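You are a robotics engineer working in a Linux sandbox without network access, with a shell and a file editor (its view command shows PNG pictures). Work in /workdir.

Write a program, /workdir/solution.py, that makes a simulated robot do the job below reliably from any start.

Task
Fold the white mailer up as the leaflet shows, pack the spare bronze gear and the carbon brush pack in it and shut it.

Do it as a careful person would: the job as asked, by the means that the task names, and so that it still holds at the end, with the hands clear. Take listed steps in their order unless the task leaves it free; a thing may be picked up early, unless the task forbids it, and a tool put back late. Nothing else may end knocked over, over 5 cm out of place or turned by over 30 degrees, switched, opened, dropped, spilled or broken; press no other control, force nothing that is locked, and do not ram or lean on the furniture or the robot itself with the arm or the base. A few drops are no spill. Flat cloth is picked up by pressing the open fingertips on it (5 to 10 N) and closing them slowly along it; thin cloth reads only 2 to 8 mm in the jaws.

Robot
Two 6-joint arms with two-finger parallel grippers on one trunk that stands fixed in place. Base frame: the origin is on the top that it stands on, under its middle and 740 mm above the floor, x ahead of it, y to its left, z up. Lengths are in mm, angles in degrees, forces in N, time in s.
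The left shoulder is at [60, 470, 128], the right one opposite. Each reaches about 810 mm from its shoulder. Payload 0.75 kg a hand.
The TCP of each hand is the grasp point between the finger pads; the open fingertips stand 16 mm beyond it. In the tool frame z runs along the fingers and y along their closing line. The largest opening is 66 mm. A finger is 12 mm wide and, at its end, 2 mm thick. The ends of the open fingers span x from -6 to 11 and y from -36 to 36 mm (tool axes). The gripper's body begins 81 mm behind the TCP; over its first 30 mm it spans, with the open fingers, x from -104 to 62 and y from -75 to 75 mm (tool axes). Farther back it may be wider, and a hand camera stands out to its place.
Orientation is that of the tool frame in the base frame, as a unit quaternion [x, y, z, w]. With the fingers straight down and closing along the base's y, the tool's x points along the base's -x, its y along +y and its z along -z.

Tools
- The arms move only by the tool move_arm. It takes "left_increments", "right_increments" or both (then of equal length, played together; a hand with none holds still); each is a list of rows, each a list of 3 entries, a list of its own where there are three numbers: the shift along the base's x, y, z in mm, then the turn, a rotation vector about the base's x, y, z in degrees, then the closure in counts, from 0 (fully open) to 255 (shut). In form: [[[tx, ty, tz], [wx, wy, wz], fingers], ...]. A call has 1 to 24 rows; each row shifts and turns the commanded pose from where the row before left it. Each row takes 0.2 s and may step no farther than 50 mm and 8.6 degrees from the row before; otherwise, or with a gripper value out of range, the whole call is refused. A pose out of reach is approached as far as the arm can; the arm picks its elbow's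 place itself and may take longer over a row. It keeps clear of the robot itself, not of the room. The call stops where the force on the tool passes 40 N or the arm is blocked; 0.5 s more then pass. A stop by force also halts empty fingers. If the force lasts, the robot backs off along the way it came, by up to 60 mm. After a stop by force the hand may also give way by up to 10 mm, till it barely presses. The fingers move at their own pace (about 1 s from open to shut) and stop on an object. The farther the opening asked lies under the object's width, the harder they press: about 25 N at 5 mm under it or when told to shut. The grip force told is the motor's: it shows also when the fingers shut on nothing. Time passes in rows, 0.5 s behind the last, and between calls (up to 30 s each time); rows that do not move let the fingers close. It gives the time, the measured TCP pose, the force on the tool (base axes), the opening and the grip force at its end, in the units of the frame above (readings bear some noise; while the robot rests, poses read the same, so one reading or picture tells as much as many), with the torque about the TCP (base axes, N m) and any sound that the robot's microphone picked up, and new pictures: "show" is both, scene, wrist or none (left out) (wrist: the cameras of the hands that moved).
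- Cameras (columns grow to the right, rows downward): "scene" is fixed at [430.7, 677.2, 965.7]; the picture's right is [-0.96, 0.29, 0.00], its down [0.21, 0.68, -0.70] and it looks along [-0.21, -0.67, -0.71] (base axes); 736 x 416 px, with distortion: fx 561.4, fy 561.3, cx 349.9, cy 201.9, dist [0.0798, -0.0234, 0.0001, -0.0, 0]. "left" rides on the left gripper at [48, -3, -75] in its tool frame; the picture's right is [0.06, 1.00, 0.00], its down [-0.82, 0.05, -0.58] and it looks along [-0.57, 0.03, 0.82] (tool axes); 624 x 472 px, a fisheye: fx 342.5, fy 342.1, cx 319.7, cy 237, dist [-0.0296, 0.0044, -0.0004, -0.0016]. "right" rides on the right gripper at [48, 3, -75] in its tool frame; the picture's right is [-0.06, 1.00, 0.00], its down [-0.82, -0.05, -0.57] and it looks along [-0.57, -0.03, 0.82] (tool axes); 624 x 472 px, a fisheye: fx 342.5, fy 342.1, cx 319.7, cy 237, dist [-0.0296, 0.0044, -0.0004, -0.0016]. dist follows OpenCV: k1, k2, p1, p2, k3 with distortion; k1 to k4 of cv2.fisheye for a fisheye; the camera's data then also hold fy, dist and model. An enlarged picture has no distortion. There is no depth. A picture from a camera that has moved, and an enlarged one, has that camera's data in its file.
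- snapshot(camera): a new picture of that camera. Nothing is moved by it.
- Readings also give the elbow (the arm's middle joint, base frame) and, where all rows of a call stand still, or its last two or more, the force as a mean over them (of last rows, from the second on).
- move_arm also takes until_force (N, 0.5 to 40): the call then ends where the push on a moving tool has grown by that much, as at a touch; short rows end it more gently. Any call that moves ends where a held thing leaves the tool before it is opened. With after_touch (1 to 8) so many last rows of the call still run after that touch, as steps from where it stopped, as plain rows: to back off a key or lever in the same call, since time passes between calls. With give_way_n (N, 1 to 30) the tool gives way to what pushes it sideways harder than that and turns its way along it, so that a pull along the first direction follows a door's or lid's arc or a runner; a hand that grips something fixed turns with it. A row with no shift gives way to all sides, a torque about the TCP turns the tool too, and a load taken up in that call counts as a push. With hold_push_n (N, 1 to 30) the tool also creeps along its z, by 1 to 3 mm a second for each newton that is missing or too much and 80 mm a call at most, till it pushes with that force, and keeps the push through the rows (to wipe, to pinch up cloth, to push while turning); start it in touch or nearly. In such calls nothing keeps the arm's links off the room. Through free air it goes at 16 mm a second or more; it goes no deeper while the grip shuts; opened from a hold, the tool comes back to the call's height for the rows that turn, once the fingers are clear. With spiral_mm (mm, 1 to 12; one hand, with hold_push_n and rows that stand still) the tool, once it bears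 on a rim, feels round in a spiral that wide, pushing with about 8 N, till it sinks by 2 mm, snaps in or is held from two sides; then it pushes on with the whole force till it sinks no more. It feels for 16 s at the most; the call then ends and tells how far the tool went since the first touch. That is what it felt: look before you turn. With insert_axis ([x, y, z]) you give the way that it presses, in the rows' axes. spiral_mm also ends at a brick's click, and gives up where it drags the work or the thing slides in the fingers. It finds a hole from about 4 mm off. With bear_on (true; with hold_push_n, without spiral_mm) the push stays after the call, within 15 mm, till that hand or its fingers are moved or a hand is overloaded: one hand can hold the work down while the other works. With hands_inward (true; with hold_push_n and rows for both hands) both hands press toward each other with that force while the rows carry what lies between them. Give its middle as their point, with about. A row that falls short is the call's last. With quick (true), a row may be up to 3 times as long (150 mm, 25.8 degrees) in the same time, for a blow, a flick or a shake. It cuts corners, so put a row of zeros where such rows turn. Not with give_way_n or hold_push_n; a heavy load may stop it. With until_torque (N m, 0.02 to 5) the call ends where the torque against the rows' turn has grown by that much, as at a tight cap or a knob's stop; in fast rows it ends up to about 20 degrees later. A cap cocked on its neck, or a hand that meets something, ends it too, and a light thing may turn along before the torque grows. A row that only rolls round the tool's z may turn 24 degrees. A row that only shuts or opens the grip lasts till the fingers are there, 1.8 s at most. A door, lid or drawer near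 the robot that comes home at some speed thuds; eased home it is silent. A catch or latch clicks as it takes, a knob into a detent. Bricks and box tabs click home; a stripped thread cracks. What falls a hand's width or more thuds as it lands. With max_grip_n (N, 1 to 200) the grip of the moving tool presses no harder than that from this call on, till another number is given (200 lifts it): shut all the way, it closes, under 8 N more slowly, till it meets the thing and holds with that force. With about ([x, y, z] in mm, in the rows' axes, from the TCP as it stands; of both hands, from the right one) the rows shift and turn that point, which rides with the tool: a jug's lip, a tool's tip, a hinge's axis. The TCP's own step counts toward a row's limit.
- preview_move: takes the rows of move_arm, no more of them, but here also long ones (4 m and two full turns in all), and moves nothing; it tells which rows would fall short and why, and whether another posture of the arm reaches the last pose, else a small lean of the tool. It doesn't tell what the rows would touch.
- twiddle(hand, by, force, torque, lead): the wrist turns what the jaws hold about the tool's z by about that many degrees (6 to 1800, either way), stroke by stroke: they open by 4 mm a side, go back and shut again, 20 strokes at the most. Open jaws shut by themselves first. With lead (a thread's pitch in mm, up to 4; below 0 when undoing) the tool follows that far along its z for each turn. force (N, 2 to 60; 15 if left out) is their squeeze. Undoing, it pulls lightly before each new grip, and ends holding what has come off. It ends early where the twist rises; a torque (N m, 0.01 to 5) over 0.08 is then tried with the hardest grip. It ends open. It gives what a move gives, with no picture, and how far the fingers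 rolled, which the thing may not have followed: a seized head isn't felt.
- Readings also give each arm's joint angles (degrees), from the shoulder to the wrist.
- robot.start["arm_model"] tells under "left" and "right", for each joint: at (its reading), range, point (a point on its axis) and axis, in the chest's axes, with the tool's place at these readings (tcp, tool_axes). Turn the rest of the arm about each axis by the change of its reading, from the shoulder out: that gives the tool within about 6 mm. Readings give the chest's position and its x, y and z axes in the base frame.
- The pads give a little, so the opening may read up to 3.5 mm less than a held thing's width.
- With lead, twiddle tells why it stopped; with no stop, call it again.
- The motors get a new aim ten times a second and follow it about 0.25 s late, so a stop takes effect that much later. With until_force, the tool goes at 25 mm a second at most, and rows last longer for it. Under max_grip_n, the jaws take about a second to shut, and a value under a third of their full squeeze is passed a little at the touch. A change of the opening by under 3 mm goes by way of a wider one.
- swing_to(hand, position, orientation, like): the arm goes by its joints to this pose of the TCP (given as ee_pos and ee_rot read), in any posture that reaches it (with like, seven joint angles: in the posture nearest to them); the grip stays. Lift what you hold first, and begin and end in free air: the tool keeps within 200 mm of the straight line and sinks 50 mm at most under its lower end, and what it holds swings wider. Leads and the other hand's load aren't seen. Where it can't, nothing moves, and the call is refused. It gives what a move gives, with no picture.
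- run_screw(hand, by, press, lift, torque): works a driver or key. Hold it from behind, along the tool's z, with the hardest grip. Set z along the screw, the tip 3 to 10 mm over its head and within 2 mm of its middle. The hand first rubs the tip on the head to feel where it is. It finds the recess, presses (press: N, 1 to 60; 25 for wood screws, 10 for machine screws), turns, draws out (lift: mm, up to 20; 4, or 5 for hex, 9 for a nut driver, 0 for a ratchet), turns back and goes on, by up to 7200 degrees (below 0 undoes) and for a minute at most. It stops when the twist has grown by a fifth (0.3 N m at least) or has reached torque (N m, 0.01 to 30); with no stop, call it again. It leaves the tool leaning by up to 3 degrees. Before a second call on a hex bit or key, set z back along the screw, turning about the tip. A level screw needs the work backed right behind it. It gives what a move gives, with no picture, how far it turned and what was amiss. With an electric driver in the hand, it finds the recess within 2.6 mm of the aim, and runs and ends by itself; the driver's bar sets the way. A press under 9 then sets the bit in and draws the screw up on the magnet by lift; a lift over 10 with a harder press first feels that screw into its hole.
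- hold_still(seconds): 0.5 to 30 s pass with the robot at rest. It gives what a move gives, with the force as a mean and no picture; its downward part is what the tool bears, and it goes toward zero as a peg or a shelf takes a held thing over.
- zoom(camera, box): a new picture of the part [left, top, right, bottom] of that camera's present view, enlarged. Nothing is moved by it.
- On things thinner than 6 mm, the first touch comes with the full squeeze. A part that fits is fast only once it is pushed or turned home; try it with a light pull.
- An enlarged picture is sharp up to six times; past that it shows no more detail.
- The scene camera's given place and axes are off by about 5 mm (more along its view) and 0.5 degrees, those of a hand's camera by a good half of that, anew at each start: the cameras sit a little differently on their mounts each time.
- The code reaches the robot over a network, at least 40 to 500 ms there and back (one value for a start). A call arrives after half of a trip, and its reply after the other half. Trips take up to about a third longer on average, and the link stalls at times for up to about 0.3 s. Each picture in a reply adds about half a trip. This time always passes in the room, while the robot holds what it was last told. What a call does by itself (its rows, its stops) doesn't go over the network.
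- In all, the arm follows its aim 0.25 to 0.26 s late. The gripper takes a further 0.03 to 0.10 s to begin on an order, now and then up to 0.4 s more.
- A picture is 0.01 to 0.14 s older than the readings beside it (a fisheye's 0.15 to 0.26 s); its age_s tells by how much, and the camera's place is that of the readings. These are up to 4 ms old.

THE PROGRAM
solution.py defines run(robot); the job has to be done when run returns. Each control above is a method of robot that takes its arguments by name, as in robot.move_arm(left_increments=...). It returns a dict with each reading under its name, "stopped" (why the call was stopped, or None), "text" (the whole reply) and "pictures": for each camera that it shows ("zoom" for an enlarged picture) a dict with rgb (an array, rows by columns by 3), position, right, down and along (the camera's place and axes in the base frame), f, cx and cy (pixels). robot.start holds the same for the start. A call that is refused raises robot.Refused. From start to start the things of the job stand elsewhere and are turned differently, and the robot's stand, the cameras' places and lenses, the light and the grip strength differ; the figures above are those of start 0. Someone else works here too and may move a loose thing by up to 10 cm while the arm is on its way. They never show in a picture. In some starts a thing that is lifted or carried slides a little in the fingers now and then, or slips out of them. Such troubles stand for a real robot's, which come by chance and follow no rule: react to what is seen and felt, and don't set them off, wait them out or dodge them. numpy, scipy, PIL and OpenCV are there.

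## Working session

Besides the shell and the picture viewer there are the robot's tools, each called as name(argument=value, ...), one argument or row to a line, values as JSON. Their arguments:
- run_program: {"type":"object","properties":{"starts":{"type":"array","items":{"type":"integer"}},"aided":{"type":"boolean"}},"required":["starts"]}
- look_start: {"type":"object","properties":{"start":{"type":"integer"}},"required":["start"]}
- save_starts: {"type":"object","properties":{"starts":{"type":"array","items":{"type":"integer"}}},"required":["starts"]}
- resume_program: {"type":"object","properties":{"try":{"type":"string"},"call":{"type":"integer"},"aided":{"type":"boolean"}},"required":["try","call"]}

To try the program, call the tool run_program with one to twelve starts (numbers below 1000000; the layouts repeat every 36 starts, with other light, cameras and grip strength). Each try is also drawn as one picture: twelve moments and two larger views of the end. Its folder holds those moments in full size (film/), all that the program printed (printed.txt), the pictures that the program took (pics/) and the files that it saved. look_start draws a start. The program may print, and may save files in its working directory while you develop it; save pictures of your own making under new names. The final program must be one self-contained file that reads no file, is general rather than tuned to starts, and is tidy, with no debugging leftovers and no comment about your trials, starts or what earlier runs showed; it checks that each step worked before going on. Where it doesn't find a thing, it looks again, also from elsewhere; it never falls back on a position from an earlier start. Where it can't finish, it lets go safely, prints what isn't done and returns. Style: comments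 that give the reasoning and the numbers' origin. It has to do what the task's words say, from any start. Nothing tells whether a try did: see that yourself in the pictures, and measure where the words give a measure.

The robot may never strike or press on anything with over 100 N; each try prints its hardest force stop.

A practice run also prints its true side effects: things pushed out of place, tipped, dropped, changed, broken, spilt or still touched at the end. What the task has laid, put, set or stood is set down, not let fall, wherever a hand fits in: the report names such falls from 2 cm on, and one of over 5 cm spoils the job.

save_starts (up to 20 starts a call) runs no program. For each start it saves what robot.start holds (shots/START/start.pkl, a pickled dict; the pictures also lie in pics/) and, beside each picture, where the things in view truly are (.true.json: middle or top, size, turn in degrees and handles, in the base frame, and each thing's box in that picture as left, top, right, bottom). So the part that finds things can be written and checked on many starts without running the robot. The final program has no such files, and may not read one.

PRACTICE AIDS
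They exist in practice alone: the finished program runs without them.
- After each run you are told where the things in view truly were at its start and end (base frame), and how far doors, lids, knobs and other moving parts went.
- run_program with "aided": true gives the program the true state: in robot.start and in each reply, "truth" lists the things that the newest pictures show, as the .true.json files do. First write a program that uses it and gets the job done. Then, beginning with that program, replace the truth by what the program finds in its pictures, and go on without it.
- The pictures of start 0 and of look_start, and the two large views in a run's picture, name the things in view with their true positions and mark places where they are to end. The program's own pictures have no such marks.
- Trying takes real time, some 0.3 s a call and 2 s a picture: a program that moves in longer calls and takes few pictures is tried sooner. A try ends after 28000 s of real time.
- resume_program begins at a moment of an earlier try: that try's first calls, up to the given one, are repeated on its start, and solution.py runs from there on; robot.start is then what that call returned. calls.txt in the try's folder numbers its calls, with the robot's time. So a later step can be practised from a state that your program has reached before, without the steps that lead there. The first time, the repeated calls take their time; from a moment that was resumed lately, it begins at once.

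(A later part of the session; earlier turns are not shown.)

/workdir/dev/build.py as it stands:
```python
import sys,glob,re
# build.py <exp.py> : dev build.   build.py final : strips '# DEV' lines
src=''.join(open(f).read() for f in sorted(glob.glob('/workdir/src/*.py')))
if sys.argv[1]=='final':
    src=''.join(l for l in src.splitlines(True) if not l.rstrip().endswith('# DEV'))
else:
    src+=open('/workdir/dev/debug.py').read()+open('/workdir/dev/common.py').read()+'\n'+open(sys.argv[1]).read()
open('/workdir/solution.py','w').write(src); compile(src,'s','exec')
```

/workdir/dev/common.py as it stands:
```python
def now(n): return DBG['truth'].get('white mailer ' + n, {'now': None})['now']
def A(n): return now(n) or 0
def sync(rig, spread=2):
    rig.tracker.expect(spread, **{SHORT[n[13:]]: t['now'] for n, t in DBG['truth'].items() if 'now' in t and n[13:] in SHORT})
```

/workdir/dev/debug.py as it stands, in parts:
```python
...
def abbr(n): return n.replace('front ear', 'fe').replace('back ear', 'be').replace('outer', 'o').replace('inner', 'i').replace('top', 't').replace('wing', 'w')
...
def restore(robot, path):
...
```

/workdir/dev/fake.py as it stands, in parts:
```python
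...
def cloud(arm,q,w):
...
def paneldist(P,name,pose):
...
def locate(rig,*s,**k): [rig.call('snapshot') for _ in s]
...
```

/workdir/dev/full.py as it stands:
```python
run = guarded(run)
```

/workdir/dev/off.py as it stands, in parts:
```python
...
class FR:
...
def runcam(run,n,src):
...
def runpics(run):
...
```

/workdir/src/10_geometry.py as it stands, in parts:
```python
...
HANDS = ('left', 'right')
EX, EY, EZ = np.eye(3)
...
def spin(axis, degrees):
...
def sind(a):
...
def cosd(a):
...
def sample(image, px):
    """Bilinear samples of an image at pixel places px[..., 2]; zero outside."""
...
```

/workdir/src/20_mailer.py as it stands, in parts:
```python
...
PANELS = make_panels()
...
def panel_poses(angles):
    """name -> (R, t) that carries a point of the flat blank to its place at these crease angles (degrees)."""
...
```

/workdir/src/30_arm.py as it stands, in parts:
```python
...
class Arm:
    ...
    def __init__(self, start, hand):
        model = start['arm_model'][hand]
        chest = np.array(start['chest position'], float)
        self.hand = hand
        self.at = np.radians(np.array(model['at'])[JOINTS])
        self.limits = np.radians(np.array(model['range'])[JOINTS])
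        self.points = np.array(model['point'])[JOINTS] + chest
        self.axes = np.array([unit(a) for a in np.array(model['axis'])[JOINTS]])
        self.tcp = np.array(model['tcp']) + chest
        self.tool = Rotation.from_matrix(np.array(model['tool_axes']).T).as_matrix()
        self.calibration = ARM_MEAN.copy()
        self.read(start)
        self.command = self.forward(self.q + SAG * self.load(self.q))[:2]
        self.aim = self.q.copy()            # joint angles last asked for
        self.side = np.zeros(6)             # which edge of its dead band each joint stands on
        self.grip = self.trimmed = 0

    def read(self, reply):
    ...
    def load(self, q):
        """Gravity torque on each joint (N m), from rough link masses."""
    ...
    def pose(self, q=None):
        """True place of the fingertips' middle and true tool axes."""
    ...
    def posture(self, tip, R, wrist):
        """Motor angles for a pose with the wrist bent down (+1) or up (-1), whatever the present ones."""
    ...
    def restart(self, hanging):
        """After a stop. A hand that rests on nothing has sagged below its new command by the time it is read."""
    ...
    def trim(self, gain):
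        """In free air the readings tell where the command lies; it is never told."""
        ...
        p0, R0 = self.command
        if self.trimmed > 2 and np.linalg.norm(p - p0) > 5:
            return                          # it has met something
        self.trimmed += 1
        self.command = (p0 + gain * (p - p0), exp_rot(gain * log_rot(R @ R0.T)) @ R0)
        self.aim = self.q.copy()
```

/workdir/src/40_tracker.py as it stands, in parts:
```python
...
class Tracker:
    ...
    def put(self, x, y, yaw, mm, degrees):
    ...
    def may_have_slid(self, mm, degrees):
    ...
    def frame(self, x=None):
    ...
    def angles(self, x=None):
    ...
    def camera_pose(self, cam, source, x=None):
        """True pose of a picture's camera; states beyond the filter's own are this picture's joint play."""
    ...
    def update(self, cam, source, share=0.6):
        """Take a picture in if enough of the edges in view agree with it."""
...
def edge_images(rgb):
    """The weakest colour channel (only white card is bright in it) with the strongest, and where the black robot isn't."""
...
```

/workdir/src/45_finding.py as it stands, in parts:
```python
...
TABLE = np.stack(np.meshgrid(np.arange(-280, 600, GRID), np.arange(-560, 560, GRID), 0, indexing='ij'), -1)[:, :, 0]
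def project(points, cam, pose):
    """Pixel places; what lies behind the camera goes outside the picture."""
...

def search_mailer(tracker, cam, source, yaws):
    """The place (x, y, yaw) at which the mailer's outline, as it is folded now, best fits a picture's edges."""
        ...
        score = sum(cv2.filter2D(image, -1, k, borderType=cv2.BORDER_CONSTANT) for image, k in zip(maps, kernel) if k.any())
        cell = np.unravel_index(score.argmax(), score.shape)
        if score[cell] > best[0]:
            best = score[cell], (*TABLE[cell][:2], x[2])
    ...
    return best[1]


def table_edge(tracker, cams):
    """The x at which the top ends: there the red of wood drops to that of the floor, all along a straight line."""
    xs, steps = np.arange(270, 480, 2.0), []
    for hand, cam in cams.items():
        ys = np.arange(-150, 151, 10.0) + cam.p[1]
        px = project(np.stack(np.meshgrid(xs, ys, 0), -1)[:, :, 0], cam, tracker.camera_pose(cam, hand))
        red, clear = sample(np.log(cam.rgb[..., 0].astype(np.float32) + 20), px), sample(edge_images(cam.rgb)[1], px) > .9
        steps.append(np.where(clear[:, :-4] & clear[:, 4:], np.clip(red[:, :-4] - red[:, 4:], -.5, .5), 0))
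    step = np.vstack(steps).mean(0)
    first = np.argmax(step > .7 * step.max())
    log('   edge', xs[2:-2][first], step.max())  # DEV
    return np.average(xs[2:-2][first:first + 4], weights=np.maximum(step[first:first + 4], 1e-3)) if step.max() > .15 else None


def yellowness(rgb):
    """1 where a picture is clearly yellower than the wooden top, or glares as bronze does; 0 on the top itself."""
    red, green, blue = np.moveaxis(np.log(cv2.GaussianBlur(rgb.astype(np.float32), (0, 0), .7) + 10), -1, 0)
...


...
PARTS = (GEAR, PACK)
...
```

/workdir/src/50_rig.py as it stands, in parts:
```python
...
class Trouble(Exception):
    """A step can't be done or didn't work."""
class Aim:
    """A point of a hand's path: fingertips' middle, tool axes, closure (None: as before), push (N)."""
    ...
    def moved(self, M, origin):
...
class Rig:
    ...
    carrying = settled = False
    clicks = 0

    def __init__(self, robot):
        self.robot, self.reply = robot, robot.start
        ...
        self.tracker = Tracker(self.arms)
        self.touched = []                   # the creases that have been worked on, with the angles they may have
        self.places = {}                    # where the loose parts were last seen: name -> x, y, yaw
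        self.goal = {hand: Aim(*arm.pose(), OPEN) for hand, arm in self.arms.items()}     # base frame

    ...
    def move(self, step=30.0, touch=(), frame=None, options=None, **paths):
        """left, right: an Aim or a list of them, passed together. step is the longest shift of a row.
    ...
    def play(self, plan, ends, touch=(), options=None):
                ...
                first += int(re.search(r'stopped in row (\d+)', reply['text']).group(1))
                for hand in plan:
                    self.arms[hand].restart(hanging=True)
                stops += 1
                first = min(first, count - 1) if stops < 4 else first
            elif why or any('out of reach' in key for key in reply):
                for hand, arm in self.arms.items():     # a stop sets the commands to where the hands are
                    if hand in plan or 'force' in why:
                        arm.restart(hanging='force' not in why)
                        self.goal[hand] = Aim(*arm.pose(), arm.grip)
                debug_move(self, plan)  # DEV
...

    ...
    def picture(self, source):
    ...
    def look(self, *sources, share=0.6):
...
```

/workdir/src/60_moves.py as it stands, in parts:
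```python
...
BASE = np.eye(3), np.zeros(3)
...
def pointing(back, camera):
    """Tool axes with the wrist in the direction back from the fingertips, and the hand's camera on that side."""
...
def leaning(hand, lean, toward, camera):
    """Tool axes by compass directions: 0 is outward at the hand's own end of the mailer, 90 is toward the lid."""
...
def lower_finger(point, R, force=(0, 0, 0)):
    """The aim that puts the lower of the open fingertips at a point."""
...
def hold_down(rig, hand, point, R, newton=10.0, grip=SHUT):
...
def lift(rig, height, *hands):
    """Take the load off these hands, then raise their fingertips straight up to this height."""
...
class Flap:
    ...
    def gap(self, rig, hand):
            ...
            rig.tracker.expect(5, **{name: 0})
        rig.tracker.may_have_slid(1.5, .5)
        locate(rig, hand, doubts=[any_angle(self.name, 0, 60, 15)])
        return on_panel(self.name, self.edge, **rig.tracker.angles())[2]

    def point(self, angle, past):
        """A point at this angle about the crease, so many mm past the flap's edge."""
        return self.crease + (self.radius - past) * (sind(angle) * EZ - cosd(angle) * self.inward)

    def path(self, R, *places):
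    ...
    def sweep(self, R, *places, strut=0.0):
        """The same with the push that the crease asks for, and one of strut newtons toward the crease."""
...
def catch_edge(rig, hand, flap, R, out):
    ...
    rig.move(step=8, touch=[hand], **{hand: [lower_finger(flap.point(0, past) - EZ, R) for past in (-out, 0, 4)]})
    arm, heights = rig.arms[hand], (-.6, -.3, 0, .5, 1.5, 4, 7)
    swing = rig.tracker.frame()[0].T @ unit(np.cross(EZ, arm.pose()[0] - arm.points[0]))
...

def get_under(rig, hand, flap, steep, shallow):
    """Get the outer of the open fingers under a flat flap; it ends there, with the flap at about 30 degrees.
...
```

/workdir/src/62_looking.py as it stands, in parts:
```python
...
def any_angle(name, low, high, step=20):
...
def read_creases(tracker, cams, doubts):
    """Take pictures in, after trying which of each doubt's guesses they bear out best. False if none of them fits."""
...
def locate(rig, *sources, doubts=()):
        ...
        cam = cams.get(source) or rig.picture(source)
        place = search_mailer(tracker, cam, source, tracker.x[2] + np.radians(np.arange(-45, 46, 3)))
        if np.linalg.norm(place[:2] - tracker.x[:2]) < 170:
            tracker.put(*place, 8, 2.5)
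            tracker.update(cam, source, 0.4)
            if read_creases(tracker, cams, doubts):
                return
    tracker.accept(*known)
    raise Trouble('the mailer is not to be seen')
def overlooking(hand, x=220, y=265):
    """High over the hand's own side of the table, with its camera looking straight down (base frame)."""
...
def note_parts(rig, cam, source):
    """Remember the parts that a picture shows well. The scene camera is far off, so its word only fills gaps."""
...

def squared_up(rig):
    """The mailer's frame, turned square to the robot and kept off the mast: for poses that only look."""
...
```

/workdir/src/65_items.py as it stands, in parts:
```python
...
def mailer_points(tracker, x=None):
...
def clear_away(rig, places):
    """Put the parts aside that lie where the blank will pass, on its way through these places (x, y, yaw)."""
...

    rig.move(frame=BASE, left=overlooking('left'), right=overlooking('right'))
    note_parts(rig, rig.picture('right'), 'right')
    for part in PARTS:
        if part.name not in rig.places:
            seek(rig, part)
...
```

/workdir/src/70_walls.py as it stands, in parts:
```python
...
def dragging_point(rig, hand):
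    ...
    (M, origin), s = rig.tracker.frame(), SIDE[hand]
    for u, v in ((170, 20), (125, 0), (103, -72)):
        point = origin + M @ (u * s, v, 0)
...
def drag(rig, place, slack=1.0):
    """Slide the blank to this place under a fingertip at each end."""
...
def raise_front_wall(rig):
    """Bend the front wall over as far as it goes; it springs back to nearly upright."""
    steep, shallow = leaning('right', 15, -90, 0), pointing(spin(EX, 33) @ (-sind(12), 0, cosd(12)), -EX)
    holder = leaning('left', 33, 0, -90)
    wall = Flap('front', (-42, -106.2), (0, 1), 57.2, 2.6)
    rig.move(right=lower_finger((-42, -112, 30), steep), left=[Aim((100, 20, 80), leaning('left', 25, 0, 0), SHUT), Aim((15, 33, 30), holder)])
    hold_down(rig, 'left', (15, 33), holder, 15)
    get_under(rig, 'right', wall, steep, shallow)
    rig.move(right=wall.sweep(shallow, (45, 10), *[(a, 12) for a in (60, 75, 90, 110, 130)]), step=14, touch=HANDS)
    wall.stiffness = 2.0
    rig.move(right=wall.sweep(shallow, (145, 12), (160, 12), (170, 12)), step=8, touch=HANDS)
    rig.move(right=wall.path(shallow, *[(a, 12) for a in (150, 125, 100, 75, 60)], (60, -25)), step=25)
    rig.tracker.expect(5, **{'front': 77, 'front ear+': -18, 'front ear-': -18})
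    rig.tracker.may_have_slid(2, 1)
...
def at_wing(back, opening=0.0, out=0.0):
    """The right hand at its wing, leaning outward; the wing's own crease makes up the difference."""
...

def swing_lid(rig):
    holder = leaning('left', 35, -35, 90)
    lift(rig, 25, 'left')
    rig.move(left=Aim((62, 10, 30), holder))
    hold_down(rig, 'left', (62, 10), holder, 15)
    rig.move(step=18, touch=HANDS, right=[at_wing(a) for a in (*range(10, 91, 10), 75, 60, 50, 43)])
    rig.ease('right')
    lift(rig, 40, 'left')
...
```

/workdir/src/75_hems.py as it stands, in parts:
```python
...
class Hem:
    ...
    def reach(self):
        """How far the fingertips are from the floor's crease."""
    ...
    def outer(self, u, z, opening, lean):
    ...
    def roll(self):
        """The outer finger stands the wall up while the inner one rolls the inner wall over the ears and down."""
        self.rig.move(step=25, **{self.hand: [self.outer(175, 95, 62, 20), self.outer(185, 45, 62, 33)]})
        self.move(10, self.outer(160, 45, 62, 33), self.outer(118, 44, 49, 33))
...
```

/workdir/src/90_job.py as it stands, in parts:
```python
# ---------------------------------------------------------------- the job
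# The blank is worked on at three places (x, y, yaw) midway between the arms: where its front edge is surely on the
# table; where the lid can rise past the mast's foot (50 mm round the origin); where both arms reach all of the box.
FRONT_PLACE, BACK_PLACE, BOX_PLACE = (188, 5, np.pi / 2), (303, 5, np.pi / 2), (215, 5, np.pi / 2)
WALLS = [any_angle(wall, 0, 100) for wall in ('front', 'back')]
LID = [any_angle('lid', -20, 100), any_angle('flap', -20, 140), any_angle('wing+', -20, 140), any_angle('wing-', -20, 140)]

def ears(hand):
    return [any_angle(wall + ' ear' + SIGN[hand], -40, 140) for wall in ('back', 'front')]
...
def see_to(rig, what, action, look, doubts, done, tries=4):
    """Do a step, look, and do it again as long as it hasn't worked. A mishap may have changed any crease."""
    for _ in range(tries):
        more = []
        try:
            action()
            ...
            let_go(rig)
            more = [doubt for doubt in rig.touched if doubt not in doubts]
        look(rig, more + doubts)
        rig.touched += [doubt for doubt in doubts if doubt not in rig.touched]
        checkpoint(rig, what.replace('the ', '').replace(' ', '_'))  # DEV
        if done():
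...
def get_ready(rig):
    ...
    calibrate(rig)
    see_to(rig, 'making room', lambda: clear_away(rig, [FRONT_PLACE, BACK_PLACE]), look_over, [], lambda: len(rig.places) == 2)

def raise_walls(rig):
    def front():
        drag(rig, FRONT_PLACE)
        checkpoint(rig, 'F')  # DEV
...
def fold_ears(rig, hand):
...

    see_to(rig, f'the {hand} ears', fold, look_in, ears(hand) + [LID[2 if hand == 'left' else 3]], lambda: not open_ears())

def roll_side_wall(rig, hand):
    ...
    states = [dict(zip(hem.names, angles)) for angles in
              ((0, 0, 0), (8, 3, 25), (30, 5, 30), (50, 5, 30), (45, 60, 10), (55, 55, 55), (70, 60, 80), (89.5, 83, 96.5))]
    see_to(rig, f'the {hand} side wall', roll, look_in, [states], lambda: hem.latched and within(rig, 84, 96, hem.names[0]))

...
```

View /tmp/a.png

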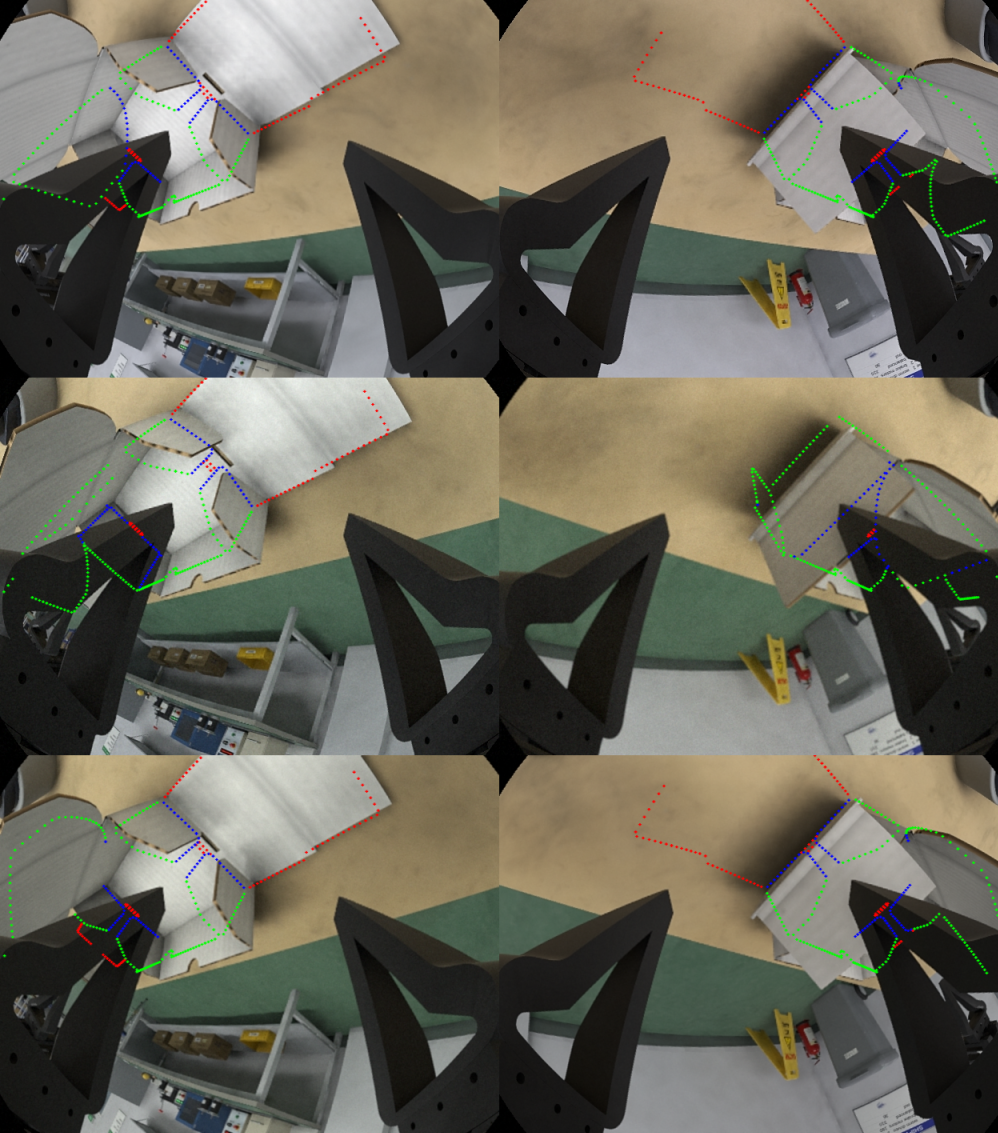

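```bash
cd /workdir; cp -r src bak/src_074; python3 - <<'E'
import re
def sub(f,a,b,n=1):
    s=open('src/'+f).read(); assert a in s,(f,a); open('src/'+f,'w').write(s.replace(a,b,n))
# 5. stops
sub('50_rig.py',"""                for hand in plan:
                    self.arms[hand].restart(hanging=True)
""","""                for hand, arm in self.arms.items():
                    plan.setdefault(hand, [(arm.aim, arm.grip)] * count)
                    arm.restart(hanging=not self.goal[hand].force.any())
""")
sub('50_rig.py',"""                    if hand in plan or 'force' in why:
                        arm.restart(hanging='force' not in why)
""","""                    if hand in plan or why:
                        arm.restart(hanging='force' not in why)
""")
sub('50_rig.py',"""        for hand in plan:
            self.goal[hand] = ends[hand]
""","""        for hand in ends:
            self.goal[hand] = ends[hand]
""")
sub('50_rig.py',"""        self.touched = []                   # the creases that have been worked on, with the angles they may have
""","")
sub('50_rig.py',"""    clicks = 0
""","""    clicks = 0
    edge = None                             # the x at which the table ends
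""")
sub('30_arm.py',"""        if self.trimmed > 2 and np.linalg.norm(p - p0) > 5:
            return                          # it has met something
""","""        miss, self.miss = self.miss, p - p0
        if self.trimmed > 2 and np.linalg.norm(self.miss) > 5 and np.linalg.norm(self.miss - miss) > 3:
            return                          # it has met something, unless the same miss comes again
""")
sub('30_arm.py',"""        self.grip = self.trimmed = 0
""","""        self.grip = self.trimmed = self.miss = 0
""")
# catch without the waist branch
s=open('src/60_moves.py').read()
a=s.index("    arm, heights = rig.arms[hand]"); b=s.index("def get_under")
s=s[:a]+"""    rig.move(step=8, touch=[hand], **{hand: [lower_finger(flap.point(0, 4.5) + z * EZ, R) for z in (-.6, -.3, 0, .5, 1.5, 4, 7)]})


"""+s[b:]
open('src/60_moves.py','w').write(s)
# 2. overhang
sub('70_walls.py','''    """Bend the front wall over as far as it goes; it springs back to nearly upright."""
    steep, shallow = leaning('right', 15, -90, 0), pointing(spin(EX, 33) @ (-sind(12), 0, cosd(12)), -EX)
''','''    """The front wall juts out over the table's edge, so a finger gets under it. Bent over as far as it goes,
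    it springs back to nearly upright."""
    shallow = pointing(spin(EX, 33) @ (-sind(12), 0, cosd(12)), -EX)
''')
sub('70_walls.py',"""    rig.move(right=lower_finger((-42, -112, 30), steep), left=""","""    rig.move(right=lower_finger((-42, -112, 65), shallow), left=""")
sub('70_walls.py',"""    get_under(rig, 'right', wall, steep, shallow)
    rig.move(right=wall.sweep(shallow, (45, 10), *[(a, 12) for a in (60, 75, 90, 110, 130)]), step=14, touch=HANDS)
""","""    rig.tracker.may_have_slid(1.5, .5)
    locate(rig, 'right')
    below = rig.tracker.angles()['front'] - 11
    rig.move(step=14, right=wall.path(shallow, (below + 40, -12), (below + 15, -12), (below, -9)))
    rig.move(step=7, touch=HANDS, right=wall.path(shallow, (below, 7)) + wall.sweep(shallow, *[(a, 10) for a in range(0, 46, 9) if a > below]))
    rig.move(right=wall.sweep(shallow, *[(a, 12) for a in (60, 75, 90, 110, 130)]), step=14, touch=HANDS)
""")
# 3. slide back from a near edge
sub('70_walls.py',"((170, 20), (125, 0), (103, -72))","((170, 28), (125, 10), (103, -72))")
sub('70_walls.py',"""    holder = leaning('left', 35, -35, 90)
    lift(rig, 25, 'left')
    rig.move(left=Aim((62, 10, 30), holder))
    hold_down(rig, 'left', (62, 10), holder, 15)
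    rig.move(step=18, touch=HANDS, right=[at_wing(a) for a in (*range(10, 91, 10), 75, 60, 50, 43)])
""","""    holder = leaning('left', 35, -50, 90)
    lift(rig, 25, 'left')
    rig.move(left=Aim((62, 20, 30), holder))
    hold_down(rig, 'left', (62, 20), holder, 15)
    rig.move(step=18, touch=HANDS, right=[at_wing(a) for a in range(10, 41, 10)])
    draw_in(rig)
    rig.move(step=18, touch=HANDS, right=[at_wing(a) for a in (50, 60, 70, 80, 87, 75, 60, 50, 42)])
""")
sub('70_walls.py',"""def swing_lid(rig):
""",'''def draw_in(rig):
    """Once the lid is past the mast's foot, slide the blank in so far that it will stand on the table by itself."""
    way = (rig.edge - 38 - rig.tracker.x[0]) * EX
    if way[0] < 0:
        left, right, before = rig.goal['left'], rig.goal['right'], rig.arms['left'].pose()[0]
        pull = left.force + 0.35 * left.force[2] * EX                       # the table's friction
        rig.move(frame=BASE, step=8, touch=HANDS, right=[Aim(right.tip + t * way, right.R) for t in (0, 1, 1)],
                 left=[Aim(left.tip + t * way, left.R, force=force) for t, force in ((0, pull), (1, pull), (1, left.force))])
        rig.tracker.x[:2] += (rig.arms['left'].pose()[0] - before)[:2]
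        rig.tracker.may_have_slid(3, 2)


def swing_lid(rig):
''')
# 4. way out after break_top
sub('75_hems.py',"[self.outer(175, 95, 62, 20), self.outer(185, 45, 62, 33)]","[self.outer(175, 125, 62, 5), self.outer(205, 100, 62, 20), self.outer(200, 45, 62, 33)]")
# search near the last place only
sub('45_finding.py',"def search_mailer(tracker, cam, source, yaws):","def search_mailer(tracker, cam, source, yaws, within=1e3):")
sub('45_finding.py',"""        cell = np.unravel_index(score.argmax(), score.shape)
        if score[cell]""","""        score *= np.linalg.norm(TABLE[..., :2] - x[:2], axis=-1) < within
        cell = np.unravel_index(score.argmax(), score.shape)
        if score[cell]""")
sub('62_looking.py',"""        place = search_mailer(tracker, cam, source, tracker.x[2] + np.radians(np.arange(-45, 46, 3)))
        if np.linalg.norm(place[:2] - tracker.x[:2]) < 170:
            tracker.put(*place, 8, 2.5)
            tracker.update(cam, source, 0.4)
            if read_creases(tracker, cams, doubts):
                return
""","""        tracker.put(*search_mailer(tracker, cam, source, tracker.x[2] + np.radians(np.arange(-45, 46, 3)), 130), 8, 2.5)
        tracker.update(cam, source, 0.4)
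        if read_creases(tracker, cams, doubts):
            return
""")
sub('62_looking.py',"""def squared_up(rig):""",'''def find_table_edge(rig):
    for x, y in ((250, 265), (320, 400)):
        rig.move(frame=BASE, **{hand: overlooking(hand, x, y) for hand in HANDS})
        cams = {hand: rig.picture(hand) for hand in HANDS}
        note_parts(rig, cams['right'], 'right')
        rig.edge = table_edge(rig.tracker, cams)
        if rig.edge:
            return
    raise Trouble("the table's edge is not to be seen")


def squared_up(rig):''')
sub('65_items.py',"""    rig.move(frame=BASE, left=overlooking('left'), right=overlooking('right'))
    note_parts(rig, rig.picture('right'), 'right')
    for part in PARTS:
""","""    for part in PARTS:
""")
sub('90_job.py',"""# The blank is worked on at three places (x, y, yaw) midway between the arms: where its front edge is surely on the
# table; where the lid can rise past the mast's foot (50 mm round the origin); where both arms reach all of the box.
FRONT_PLACE, BACK_PLACE, BOX_PLACE = (188, 5, np.pi / 2), (303, 5, np.pi / 2), (215, 5, np.pi / 2)
""","""# Places (x, y, yaw) for the blank, midway between the arms: where the lid can rise past the mast's foot
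# (50 mm round the origin), and where both arms reach all of the box.
BACK_PLACE, BOX_PLACE = (303, 5, np.pi / 2), (215, 5, np.pi / 2)
""")
sub('90_job.py',"""def ears(hand):""",'''def front_place(rig):
    """Where 22 mm of the front wall jut out; at a far edge, nearer to the right arm, or that couldn't reach."""
    return rig.edge - 84, -0.35 * max(0, rig.edge - 330), np.pi / 2


def ears(hand):''')
sub('90_job.py',"""    see_to(rig, 'making room', lambda: clear_away(rig, [FRONT_PLACE, BACK_PLACE])""","""    find_table_edge(rig)
    see_to(rig, 'making room', lambda: clear_away(rig, [front_place(rig), BACK_PLACE, BOX_PLACE])""")
sub('90_job.py',"drag(rig, FRONT_PLACE)","drag(rig, front_place(rig))")
sub('90_job.py','''    """Do a step, look, and do it again as long as it hasn't worked. A mishap may have changed any crease."""
    for _ in range(tries):
        more = []
''','''    """Do a step, look at the creases that it may have changed, and do it again as long as it hasn't worked."""
    for _ in range(tries):
''')
sub('90_job.py',"""            more = [doubt for doubt in rig.touched if doubt not in doubts]
        look(rig, more + doubts)
        rig.touched += [doubt for doubt in doubts if doubt not in rig.touched]
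""","""        look(rig, doubts)
""")
sub('90_job.py',"tries=4","tries=3")
sub('90_job.py',"look_in, ears(hand) + [LID","look_in, STANDING + ears(hand) + [LID")
sub('90_job.py',"roll, look_in, [states],","roll, look_in, STANDING + [states],")
sub('90_job.py',"""LID = [""","""STANDING = [any_angle(wall, 50, 90, 10) for wall in ('front', 'back')]
LID = [""")
sub('90_job.py',"(45, 60, 10), (55","(48, 65, -10), (55")
E
cat dev/fake.py | head -70; cat dev/clear.py | head -50
```

```text
# kinematic stand-in for the robot + clearance report.  usage: python3 dev/fake.py  (runs /workdir/solution.py)
import os,sys,pickle
os.chdir('/tmp'); open('log.txt','w').close()
exec(open('/workdir/solution.py').read())
from scipy.spatial import cKDTree
def boxpts(lo,hi,d=7):
    g=[np.linspace(a,b,max(2,int((b-a)/d)+1)) for a,b in zip(lo,hi)]
    P=np.stack(np.meshgrid(*g),-1).reshape(-1,3); return P[((P==lo)|(P==hi)).any(1)]
def finger(w,s):
    P=[]
    for b in np.r_[0:20:2.5,20:80:5]:
        yi=w/2+.087*b; yo=w/2+np.interp(b,[0,50,80],[1.5,21,25]); x0,x1=np.interp(b,[0,65],[-3,-25]),np.interp(b,[0,65],[8,30])
        P+=[(x,s*y,14.5-b) for x in np.linspace(x0,x1,4) for y in (yi,yo)]
    return np.array(P)
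BODY=dict(rail=boxpts((-20,-76,-102),(20,76,-72)),cam=boxpts((35,-15,-95),(62,15,-70)),d405=boxpts((-110,-22,-130),(-55,22,-85)),wrist=boxpts((-35,-35,-215),(35,35,-102),12))
def cloud(arm,q,w):
    tip,R=arm.pose(q); p=tip-R@TIP
    parts={k:p+v@R.T for k,v in dict(BODY,fp=finger(w,1),fm=finger(w,-1)).items()}
    return parts
def paneldist(P,name,pose):
    R,t=pose; L=(P-t)@R; out=PANELS[name][3].astype(np.float32); dz=np.abs(L[:,2]-1.5)-1.5
    best=99
    for i in np.where(dz<8)[0]:
        d=-cv2.pointPolygonTest(out,(float(L[i,0]),float(L[i,1])),True)
        best=min(best,np.hypot(max(d,0),max(dz[i],0)) if (d>0 or dz[i]>0) else max(d,dz[i]))
    return best
class Fake:
    class Refused(Exception): pass
    def __init__(s): s.start=pickle.load(open(f'/workdir/shots/{int(sys.argv[1]) if len(sys.argv)>1 else 32}/start.pkl','rb')); s.start['truth']=[]
T=[0]; seen=set()
_row=Arm.row
def row(self,q,grip):
    self.trace=getattr(self,'trace',[])+[(q,grip)]; return _row(self,q,grip)
Arm.row=row
def call(rig,tool,**kw):
    DBG['calls']+=1; DBG['clock']=T[0]
    if tool=='move_arm':
        n=max(len(getattr(a,'trace',[])) for a in rig.arms.values()); T[0]+=.2*n+.9; worst={}
        M,o=rig.tracker.frame(); poses={k:(M@R,M@t+o) for k,(R,t) in panel_poses(rig.tracker.angles()).items()}
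        def note(k,d,lim):
            if d<lim: worst[k]=min(worst.get(k,99),d)
        for i in range(n):
            C={}
            for h,a in rig.arms.items():
                tr=getattr(a,'trace',[]); q,g=tr[i] if tr else (a.q,a.grip)
                if tr:
                    note(h[0]+' jointstep',-np.degrees(abs(q-a.q).max()),-16); note(h[0]+' J5',abs(np.degrees(q[4])),10)
                    note(h[0]+' J3',np.degrees(q[2]),25)
                a.q=q; a.width=66*(1-g/255); C[h]=cloud(a,q,a.width)
                for k,P in C[h].items():
                    if not tr and i: continue
                    if k[0]!='f': note(f'{h[0]} {k}-table',P[:,2].min(),20)
                    note(f'{h[0]} {k}-mast',(np.hypot(P[:,0],P[:,1])-np.where(P[:,2]<70,45,25)).min(),15)
                    note(f'{h[0]} {k}-leaf',np.maximum(P[:,0]+50+.4*P[:,2],np.abs(P[:,1])-230).min(),5)
                    note(f'{h[0]} {k}-base',np.maximum(np.hypot(P[:,0]-60,np.abs(P[:,1])-470)-62,P[:,2]-180).min(),10)
                    if k[0]!='f' or os.environ.get('FING'):
                        for nm in PANELS: note(f'{h[0]} {k}-{abbr(nm)}',paneldist(P,nm,poses[nm]),6 if k[0]!='f' else 1)
            note('hands',cKDTree(np.vstack(list(C['left'].values()))).query(np.vstack(list(C['right'].values())))[0].min(),20)
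        for a in rig.arms.values(): a.trace=[]
        if worst: print(f"#{DBG['calls']} {DBG.get('stage','')}",', '.join(f'{k} {v:.0f}' for k,v in worst.items()))
    elif tool=='swing_to': rig.arms[kw['hand']].q=np.radians(np.array(kw['like'])[JOINTS]); T[0]+=4
    else: T[0]+=.5
    rig.reply={'stopped':None,'text':''}; return rig.reply
Arm.give=lambda s,q,f:np.zeros(6); Rig.call=call; Arm.trim=lambda s,g:None
Rig.look=lambda rig,*s,**k:[rig.call('snapshot') is not None for _ in s]
lag=lambda rig,h:np.array([9.,9,0])*np.array([1 if h=="right" else -1,1,1])
def see(rig,*a,**k):
    for _ in a or [0]: rig.call('snapshot')
def checkpoint(rig,name): print('==',name,round(T[0]),'s') if len(name)>1 and not os.environ.get('Q') else 0
A=lambda n:80
# exec after off.py: check(rig,hand,[(aim,angles)...]) prints joint angles and the nearest panel per hand part
from scipy.spatial import cKDTree
def boxpts(lo,hi,d=7):
    g=[np.linspace(a,b,max(2,int((b-a)/d)+1)) for a,b in zip(lo,hi)]
    P=np.stack(np.meshgrid(*g),-1).reshape(-1,3); return P[((P==lo)|(P==hi)).any(1)]
def finger(w,s):
    P=[]
    for b in np.r_[0:20:2.5,20:80:5]:
        yi=w/2+.087*b; yo=w/2+np.interp(b,[0,50,80],[1.5,21,25]); x0,x1=np.interp(b,[0,65],[-3,-25]),np.interp(b,[0,65],[8,30])
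        P+=[(x,s*y,14.5-b) for x in np.linspace(x0,x1,4) for y in (yi,yo)]
    return np.array(P)
BODY=dict(rail=boxpts((-20,-76,-102),(20,76,-72)),cam=boxpts((35,-15,-95),(62,15,-70)),d405=boxpts((-110,-22,-130),(-55,22,-85)),wrist=boxpts((-35,-35,-215),(35,35,-102),12))
def cloud(arm,q,w):
    tip,R=arm.pose(q); p=tip-R@TIP
    parts={k:p+v@R.T for k,v in dict(BODY,fp=finger(w,1),fm=finger(w,-1)).items()}
    return parts
def paneldist(P,name,pose):
    R,t=pose; L=(P-t)@R; out=PANELS[name][3].astype(np.float32); dz=np.abs(L[:,2]-1.5)-1.5
    best=99
    for i in np.where(dz<8)[0]:
        d=-cv2.pointPolygonTest(out,(float(L[i,0]),float(L[i,1])),True)
        best=min(best,np.hypot(max(d,0),max(dz[i],0)) if (d>0 or dz[i]>0) else max(d,dz[i]))
    return best

def check(rig,hand,items,other=None,fing=True):
    arm=rig.arms[hand]; M,o=rig.tracker.frame(); q=arm.aim.copy(); last=rig.goal[hand]
    for aim,ang in items:
        a=aim.moved(M,o)
        for t in np.linspace(0,1,12)[1:]:
            b=last.toward(a,t); q2=arm.solve(b.tip,b.R,q)
            if q2 is None: print('UNREACHABLE',np.round(aim.tip),np.degrees(q)); return
            q=q2
        last=a; C=cloud(arm,q,66*(1-(aim.grip or 0)/255)); out=[]
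        poses={k:(M@R,M@t+o) for k,(R,t) in panel_poses(dict(rig.tracker.angles(),**ang)).items()}
        for k,P in C.items():
            if k[0]=='f': 
                if not fing: continue
                P=P[np.linalg.norm(P-a.tip,axis=1)>18]
            d,n=min((paneldist(P,n,poses[n]),abbr(n)) for n in PANELS)
            if P[:,2].min()<min(d,25): d,n=P[:,2].min(),'table'
            if d<(25 if n=='table' else 12): out.append(f'{k}-{n} {d:.0f}')
            m=(np.hypot(P[:,0],P[:,1])-np.where(P[:,2]<70,45,25)).min()
            if m<25: out.append(f'{k}-mast {m:.0f}')
        if other is not None:
            oa=rig.arms[OTHER[hand]]; g=other.moved(M,o); D=cloud(oa,oa.posture(g.tip,g.R,1),66*(1-(other.grip or 0)/255))
            d=cKDTree(np.vstack(list(D.values()))).query(np.vstack(list(C.values())))[0].min()
            if d<30: out.append(f'HANDS {d:.0f}')
        print({abbr(k):round(v) for k,v in ang.items()},np.round(aim.tip).astype(int),np.degrees(q).astype(int),', '.join(out))
```

```bash
cd /workdir; cat > /tmp/e6.py <<'E'
exec(open('/workdir/dev/off.py').read())
log=lambda *a:None
for run in sorted(os.path.basename(d) for d in glob.glob('/workdir/runs/074_*')):
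    P=runpics(run); rig=restore(FR(0),f'/workdir/runs/{run}/ck_making_room.pkl')
    ns=[n for n in P if P[n].endswith('right.png') and n>23][:1]
    cam=runcam(run,ns[0],'right'); 
    e=table_edge(rig.tracker,{'right':cam})
    e2=table_edge(rig.tracker,{'left':runcam(run,6,'left'),'right':runcam(run,7,'right')})
    print(run,int(run[9:])%36,cam.p.round(),e,e2)
E
python3 /tmp/e6.py; cat dev/ortho.py | head -30; python3 -c "
import json;print([ (t['name'],t.get('centre'),t.get('size')) for t in json.load(open('/workdir/shots/7/pics/000_scene.true.json'))][:30])" 2>&1 | cut -c1-600; ls shots/7 shots/7/pics
```

```text
074_start73 1 [ 214. -259.  340.] 348.8027945406728 349.0467741556085
074_start74 2 [ 217. -260.  337.] 344.79251420830445 345.0125864396683
074_start75 3 [ 211. -266.  336.] 416.754958724979 404.7261706874158
074_start76 4 [ 219. -261.  335.] 414.83868417956427 398.63459081669754
074_start78 6 [ 212. -267.  342.] 355.2026143312711 351.17691838889687
074_start79 7 [ 216. -266.  342.] 297.0 314.6619023869958
074_start82 10 [ 215. -263.  336.] 345.02715830763873 345.10008957574024
074_start83 11 [ 214. -267.  338.] 416.6598271451809 401.1186111477228
# top-down rectified scene pictures: python3 dev/ortho.py starts... -> /tmp/a.png
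import sys,pickle
exec(open('/workdir/src/10_geometry.py').read())
ims=[]
for s in sys.argv[1:]:
    st=pickle.load(open(f'/workdir/shots/{s}/start.pkl','rb')); c=Camera(st['pictures']['scene'])
    xs=np.arange(-350,500,3.); ys=np.arange(-520,450,3.)
    P=np.stack([*np.meshgrid(xs,ys[::-1]),np.zeros((len(ys),len(xs)))],-1)
    im=sample(c.rgb,c.project(P))[:,:,::-1].copy()
    f=lambda x,y:(int((x+350)/3),int((449-y)/3))
    for x0,y0,col in ((205,5,(0,0,255)),):
        for n,(a,b,cc,d) in dict(a=(106,206,-107,-206),b=(-107,120,-200,-120),c=(-200,67,-251,-67)).items():
            cv2.rectangle(im,f(x0+a,y0+b),f(x0+cc,y0+d),col,1)
    cv2.putText(im,s,(5,15),0,.5,(0,255,0),1); ims.append(im)
while len(ims)%6: ims.append(0*im)
cv2.imwrite('/tmp/a.png',np.vstack([np.hstack(ims[i:i+6]) for i in range(0,len(ims),6)]))
Traceback (most recent call last):
  File "<string>", line 2, in <module>
    import json;print([ (t['name'],t.get('centre'),t.get('size')) for t in json.load(open('/workdir/shots/7/pics/000_scene.true.json'))][:30])
                         ~^^^^^^^^
TypeError: string indices must be integers, not 'str'
shots/7:
pics
start.pkl

shots/7/pics:
000_left.json
000_left.png
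000_left.true.json
000_right.json
000_right.png
000_right.true.json
000_scene.json
000_scene.png
000_scene.true.jsonTraceback (most recent call last):
  File "/tmp/e6.py", line 8, in <module>
    e2=table_edge(rig.tracker,{'left':runcam(run,6,'left'),'right':runcam(run,7,'right')})
                                      ~~~~~~^^^^^^^^^^^^^^
  File "<string>", line 19, in runcam
KeyError: 6
```

```bash
cd /workdir; cat > /tmp/e6.py <<'E'
exec(open('/workdir/dev/off.py').read())
log=lambda *a:None
ims=[]
for run in sorted(os.path.basename(d) for d in glob.glob('/workdir/runs/074_*')):
    P=runpics(run); rig=restore(FR(0),f'/workdir/runs/{run}/ck_making_room.pkl')
    ns=[n for n in P if P[n].endswith('right.png') and runcam(run,n,'right').p[2]>320][:1]
    cam=runcam(run,ns[0],'right'); 
    e=table_edge(rig.tracker,{'right':cam})
    G=np.stack([*np.meshgrid(np.arange(e-40,e+40,.7),np.arange(-100,-420,-1.)),np.zeros((320,115))],-1)
    im=sample(cam.rgb,project(G,cam,rig.tracker.camera_pose(cam,'right')))[:,:,::-1].copy(); im[::10,57]=(0,0,255); im[1::10,57]=(0,0,255)
    cv2.putText(im,f'{run[9:]} {e:.0f}',(2,15),0,.5,(0,0,255),1); ims.append(im)
cv2.imwrite('/tmp/a.png',np.hstack(ims))
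E
python3 /tmp/e6.py; sed -n 70,120p dev/fake.py
```

```text
A=lambda n:80
Flap.gap=lambda s,r,h:setattr(s,'n',getattr(s,'n',0)+1) or (s.n-1)*20
def locate(rig,*s,**k): [rig.call('snapshot') for _ in s]
import json,glob
TR={}
for f in glob.glob(f'/workdir/shots/{int(sys.argv[1]) if len(sys.argv)>1 else 32}/pics/*.true.json'):
    for t in json.load(open(f))['things']: TR[t['name']]=np.array([*t.get('centre',(0,0))[:2],np.radians(t.get('yaw',0))])
TP={'gear':TR.get('spare bronze gear',np.array([180.,-180,0]))*[1,1,0],'brush pack':TR.get('carbon brush pack',np.array([60.,-180,0]))}
Rig.picture=lambda rig,s:rig.call('snapshot')
def search(rig,*a): rig.tracker.put(*TR['white mailer'],1,1); return True
Tracker.see_fingers=Tracker.update=lambda *a,**k:True
def spot_parts(*a): return {k:(v.copy(),1) for k,v in TP.items()}
_sd=set_down
def set_down(rig,part,h,o):
    _sd(rig,part,h,o); g=rig.goal['right']; TP[part.name]=np.array([*g.tip[:2],np.arctan2(g.R[1,1],g.R[0,1])+np.pi/2 if part is PACK else 0]); print('  set',part.name,np.round(g.tip))
holds=lambda r:True
_g=Rig.grip; GW=type("G",(),{"__getitem__":lambda s,i:sys._getframe(2).f_locals.get("width",6)})()
def grip(rig,h,c,*a,**k):
    _g(rig,h,c,*a,**k); return (GW[0] if rig.goal[h].tip[2]<10 else 6)
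Rig.grip=grip
_l=Hem.latch
def latch(self):
    m=self.move
    def mv(*a,**k): m(*a,**k); self.rig.clicks=1
    self.move=mv; _l(self)
Hem.latch=latch
run(Fake()); print('time',round(T[0])); 
l=open('log.txt').read()
print('\n'.join(x for x in l.split('\n') if x.startswith(('NOTE','Trouble'))))
if 'Traceback' in l or 'Error' in l: print(l[-400:])
```

View /tmp/a.png

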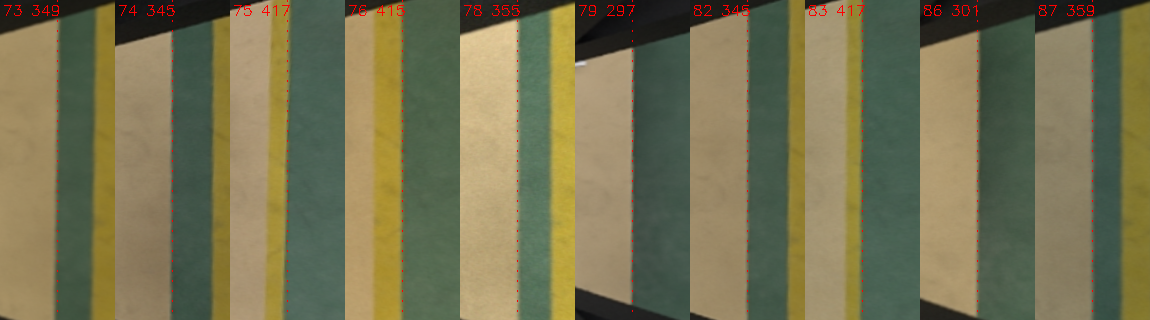

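```bash
cd /workdir; python3 - <<'E'
s=open('src/45_finding.py').read()
a=s.index("def table_edge"); b=s.index("def yellowness")
s=s[:a]+'''def table_edge(tracker, cams):
    """The x at which the top ends: the first line across it where the wood's colour drops in some channel."""
    xs, steps, card = np.arange(270, 480, 2.0), [], mailer_points(tracker)
    for hand, cam in cams.items():
        points = np.stack(np.meshgrid(xs, np.arange(-150, 151, 5.0) + cam.p[1], 0), -1)[:, :, 0]
        px = project(points, cam, tracker.camera_pose(cam, hand))
        light = sample(np.log(cam.rgb.astype(np.float32) + 20), px)
        bare = (sample(edge_images(cam.rgb)[1], px) > .9) & (np.linalg.norm(points[:, :, None] - card, axis=-1).min(-1) > 15)
        steps.append(np.ma.array((light[:, :-4] - light[:, 4:]).max(-1), mask=~(bare[:, :-4] & bare[:, 4:])))
    step = np.ma.median(np.ma.vstack(steps), 0).filled(0)
    first = np.argmax(step > .2)
    log('   edge', xs[2:-2][first], step[first - 3:first + 7] * 10)  # DEV
    return np.average(xs[2:-2][first:first + 5], weights=np.maximum(step[first:first + 5], 0)) if step.max() > .2 else None


'''+s[b:]
open('src/45_finding.py','w').write(s)
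s=open('dev/fake.py').read()
s=s.replace("holds=lambda r:True","holds=lambda r:True\ntable_edge=lambda *a:float(os.environ.get('EDGE',350))")
open('dev/fake.py','w').write(s)
E
sed -i 's/^log=lambda \*a:None/log=print/; s#ck_making_room.pkl.)#ck_making_room.pkl\x27)#' /tmp/e6.py; python3 /tmp/e6.py; python3 dev/build.py dev/full.py; for e in 297 405; do EDGE=$e Q=1 python3 dev/fake.py 13 2>&1 | cut -c1-200 | head -40; done
```

```text
   edge 344.0 [0.1 0.  0.3 2.8 6.  7.1 6.7 4.3 0.8 0.1]
   edge 340.0 [0.1 0.1 0.1 2.9 6.4 6.8 6.6 3.6 0.4 0.2]
   edge 400.0 [-0.   0.1  0.6  3.8  5.5  5.7  4.7  1.6  0.6  2.9]
   edge 392.0 [0.  0.1 1.4 4.2 5.7 5.8 4.5 1.7 0.4 0.2]
   edge 352.0 [ 0.  -0.   0.7  3.6  6.3  6.7  6.   3.3  0.5  0.1]
   edge 294.0 [ 0.1 -0.   1.2  6.6  8.4  8.4  6.9  1.2 -0.2 -0.2]
   edge 342.0 [0.1 0.  0.8 5.1 7.  6.9 5.9 1.6 0.1 0.1]
   edge 402.0 [-0.   0.   0.9  3.7  5.8  6.1  4.8  1.   3.4  5.9]
   edge 298.0 [ 0.2  0.1  0.8  5.   8.4  8.4  7.5  2.9 -0.1 -0.3]
   edge 356.0 [0.1 0.1 1.3 4.7 6.7 6.9 5.6 2.1 0.1 0. ]
#63  r jointstep -18
#72  l d405-fe+ -1, l d405-front -0
#83  r d405-mast 11
#84  r d405-mast 13, r rail-lid -1, r rail-flap -1, r rail-w- -1, r cam-w- -1, r d405-flap -1, r wrist-flap -1, r d405-lid -1, r wrist-lid -0, r wrist-w- -0
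#85  r rail-lid -1, r rail-w- -1, r wrist-w- 5
#86  r rail-lid -1, r rail-w- -1, r wrist-lid -0, r wrist-flap -1, r wrist-w- -0, r cam-w- -1, r d405-flap -1, r rail-flap -1, r d405-lid -1
#94  r rail-w- 1, l rail-w+ -1
#102  r jointstep -17, r rail-table 18
#103  r rail-table 18
#104  r rail-table 18
#117  l jointstep -17, l rail-table 18
#118  l rail-table 18
#119  l rail-table 17
#144  r jointstep -23
#152  hands 17
#156  r cam-w- 1
#157  r cam-w- 1
#183  l jointstep -23
  set gear [217.  32.   8.]
  set brush pack [217. -22.   8.]
#268  l jointstep -23
#276  r rail-flap -1
#278  r rail-flap -1
#281  l jointstep -23
The mailer is folded, packed and shut.
time 583
NOTE done
#31  r jointstep -19, r J3 25
#32  r J3 25
#63  r jointstep -18
#83  r rail-lid -1, r rail-flap -1, r rail-w- -1, r cam-w- -1, r d405-flap -1, r wrist-flap -1, r d405-lid -1, r wrist-lid -0, r wrist-w- -0
#84  r rail-lid -1, r rail-w- -1, r wrist-w- 5
#85  r rail-lid -1, r rail-w- -1, r wrist-lid -0, r wrist-flap -1, r wrist-w- -0, r cam-w- -1, r d405-flap -1, r rail-flap -1, r d405-lid -1
#93  r rail-w- 1, l rail-w+ -1
#101  r jointstep -17, r rail-table 18
#102  r rail-table 18
#103  r rail-table 18
#116  l jointstep -17, l rail-table 18
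#117  l rail-table 18
#118  l rail-table 17
#143  r jointstep -23
#151  hands 17
#155  r cam-w- 1
#156  r cam-w- 1
#182  l jointstep -23
  set gear [217.  32.   8.]
  set brush pack [217. -22.   8.]
#267  l jointstep -23
#275  r rail-flap -1
#277  r rail-flap -1
#280  l jointstep -23
The mailer is folded, packed and shut.
time 581
NOTE done
```

```bash
cd /workdir; cat > /tmp/e7.py <<'E'
for f in ('off','clear'): exec(open(f'/workdir/dev/{f}.py').read())
rig=restore(FR(13),'/workdir/runs/074_start74/ck_B.pkl'); rig.tracker.put(280,5,np.pi/2,1,1)
M,o=rig.tracker.frame(); arm=rig.arms['left']
res=[]
for at in ((62,20),(55,20)):
 for lean in (25,30,35,40):
  for tw in (-50,-35,-20):
   for cam in (60,90,-90,-120,-60,0,180):
    g=Aim((*at,3),leaning('left',lean,tw,cam)).moved(M,o); q=arm.posture(g.tip,g.R,1)
    if q is None: continue
    C=cloud(arm,q,0); best=(99,'')
    for back in (80,90):
      poses={k:(M@R,M@t+o) for k,(R,t) in panel_poses({'front':80,'back':back,'front ear+':-10,'front ear-':-10}).items()}
      for k,P in C.items():
        if k[0]=='f': P=P[np.linalg.norm(P-g.tip,axis=1)>18]
        best=min(best,min((paneldist(P,n,poses[n]),k+'-'+abbr(n)) for n in PANELS if n not in('floor','outer+')))
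    res.append((round(best[0],1),at,lean,tw,cam,best[1],np.degrees(q[3:]).round()))
for r in sorted(res,key=lambda r:-r[0])[:14]: print(r)
print([r for r in res if r[1:5] in (((62,20),35,-35,90),)])
E
python3 /tmp/e7.py
```

```text
(np.float64(27.2), (62, 20), 35, -50, 90, 'wrist-fe+', array([37., 61., 15.]))
(np.float64(23.7), (55, 20), 35, -50, 90, 'wrist-fe+', array([37., 61., 16.]))
(np.float64(21.9), (62, 20), 40, -50, 90, 'wrist-fe+', array([42., 63.,  9.]))
(np.float64(19.0), (55, 20), 40, -50, 90, 'wrist-fe+', array([42., 63., 10.]))
(np.float64(13.0), (62, 20), 40, -35, 60, 'rail-fe+', array([ 49.,  52., -25.]))
(np.float64(10.2), (62, 20), 35, -35, 60, 'cam-w+', array([ 43.,  50., -17.]))
(np.float64(7.9), (55, 20), 40, -35, 60, 'rail-fe+', array([ 49.,  52., -24.]))
(np.float64(5.6), (55, 20), 35, -35, 60, 'cam-w+', array([ 43.,  50., -16.]))
(np.float64(4.9), (62, 20), 30, -50, 60, 'cam-w+', array([32., 59., -6.]))
(np.float64(4.9), (62, 20), 30, -50, 90, 'cam-w+', array([32., 59., 22.]))
(np.float64(4.9), (55, 20), 30, -50, 90, 'cam-w+', array([32., 60., 23.]))
(np.float64(4.3), (62, 20), 35, -35, -120, 'd405-w+', array([ 43.,  50., 162.]))
(np.float64(3.8), (62, 20), 40, -35, 90, 'cam-w+', array([50., 52., -0.]))
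(np.float64(3.8), (55, 20), 40, -35, 90, 'cam-w+', array([49., 52.,  1.]))
[(np.float64(-0.9), (62, 20), 35, -35, 90, 'cam-w+', array([43., 50.,  8.]))]
```

```bash
cd /workdir; sed -i 's/tries=3/tries=2/' src/90_job.py; python3 dev/build.py dev/full.py
```

```text
(no output)
```

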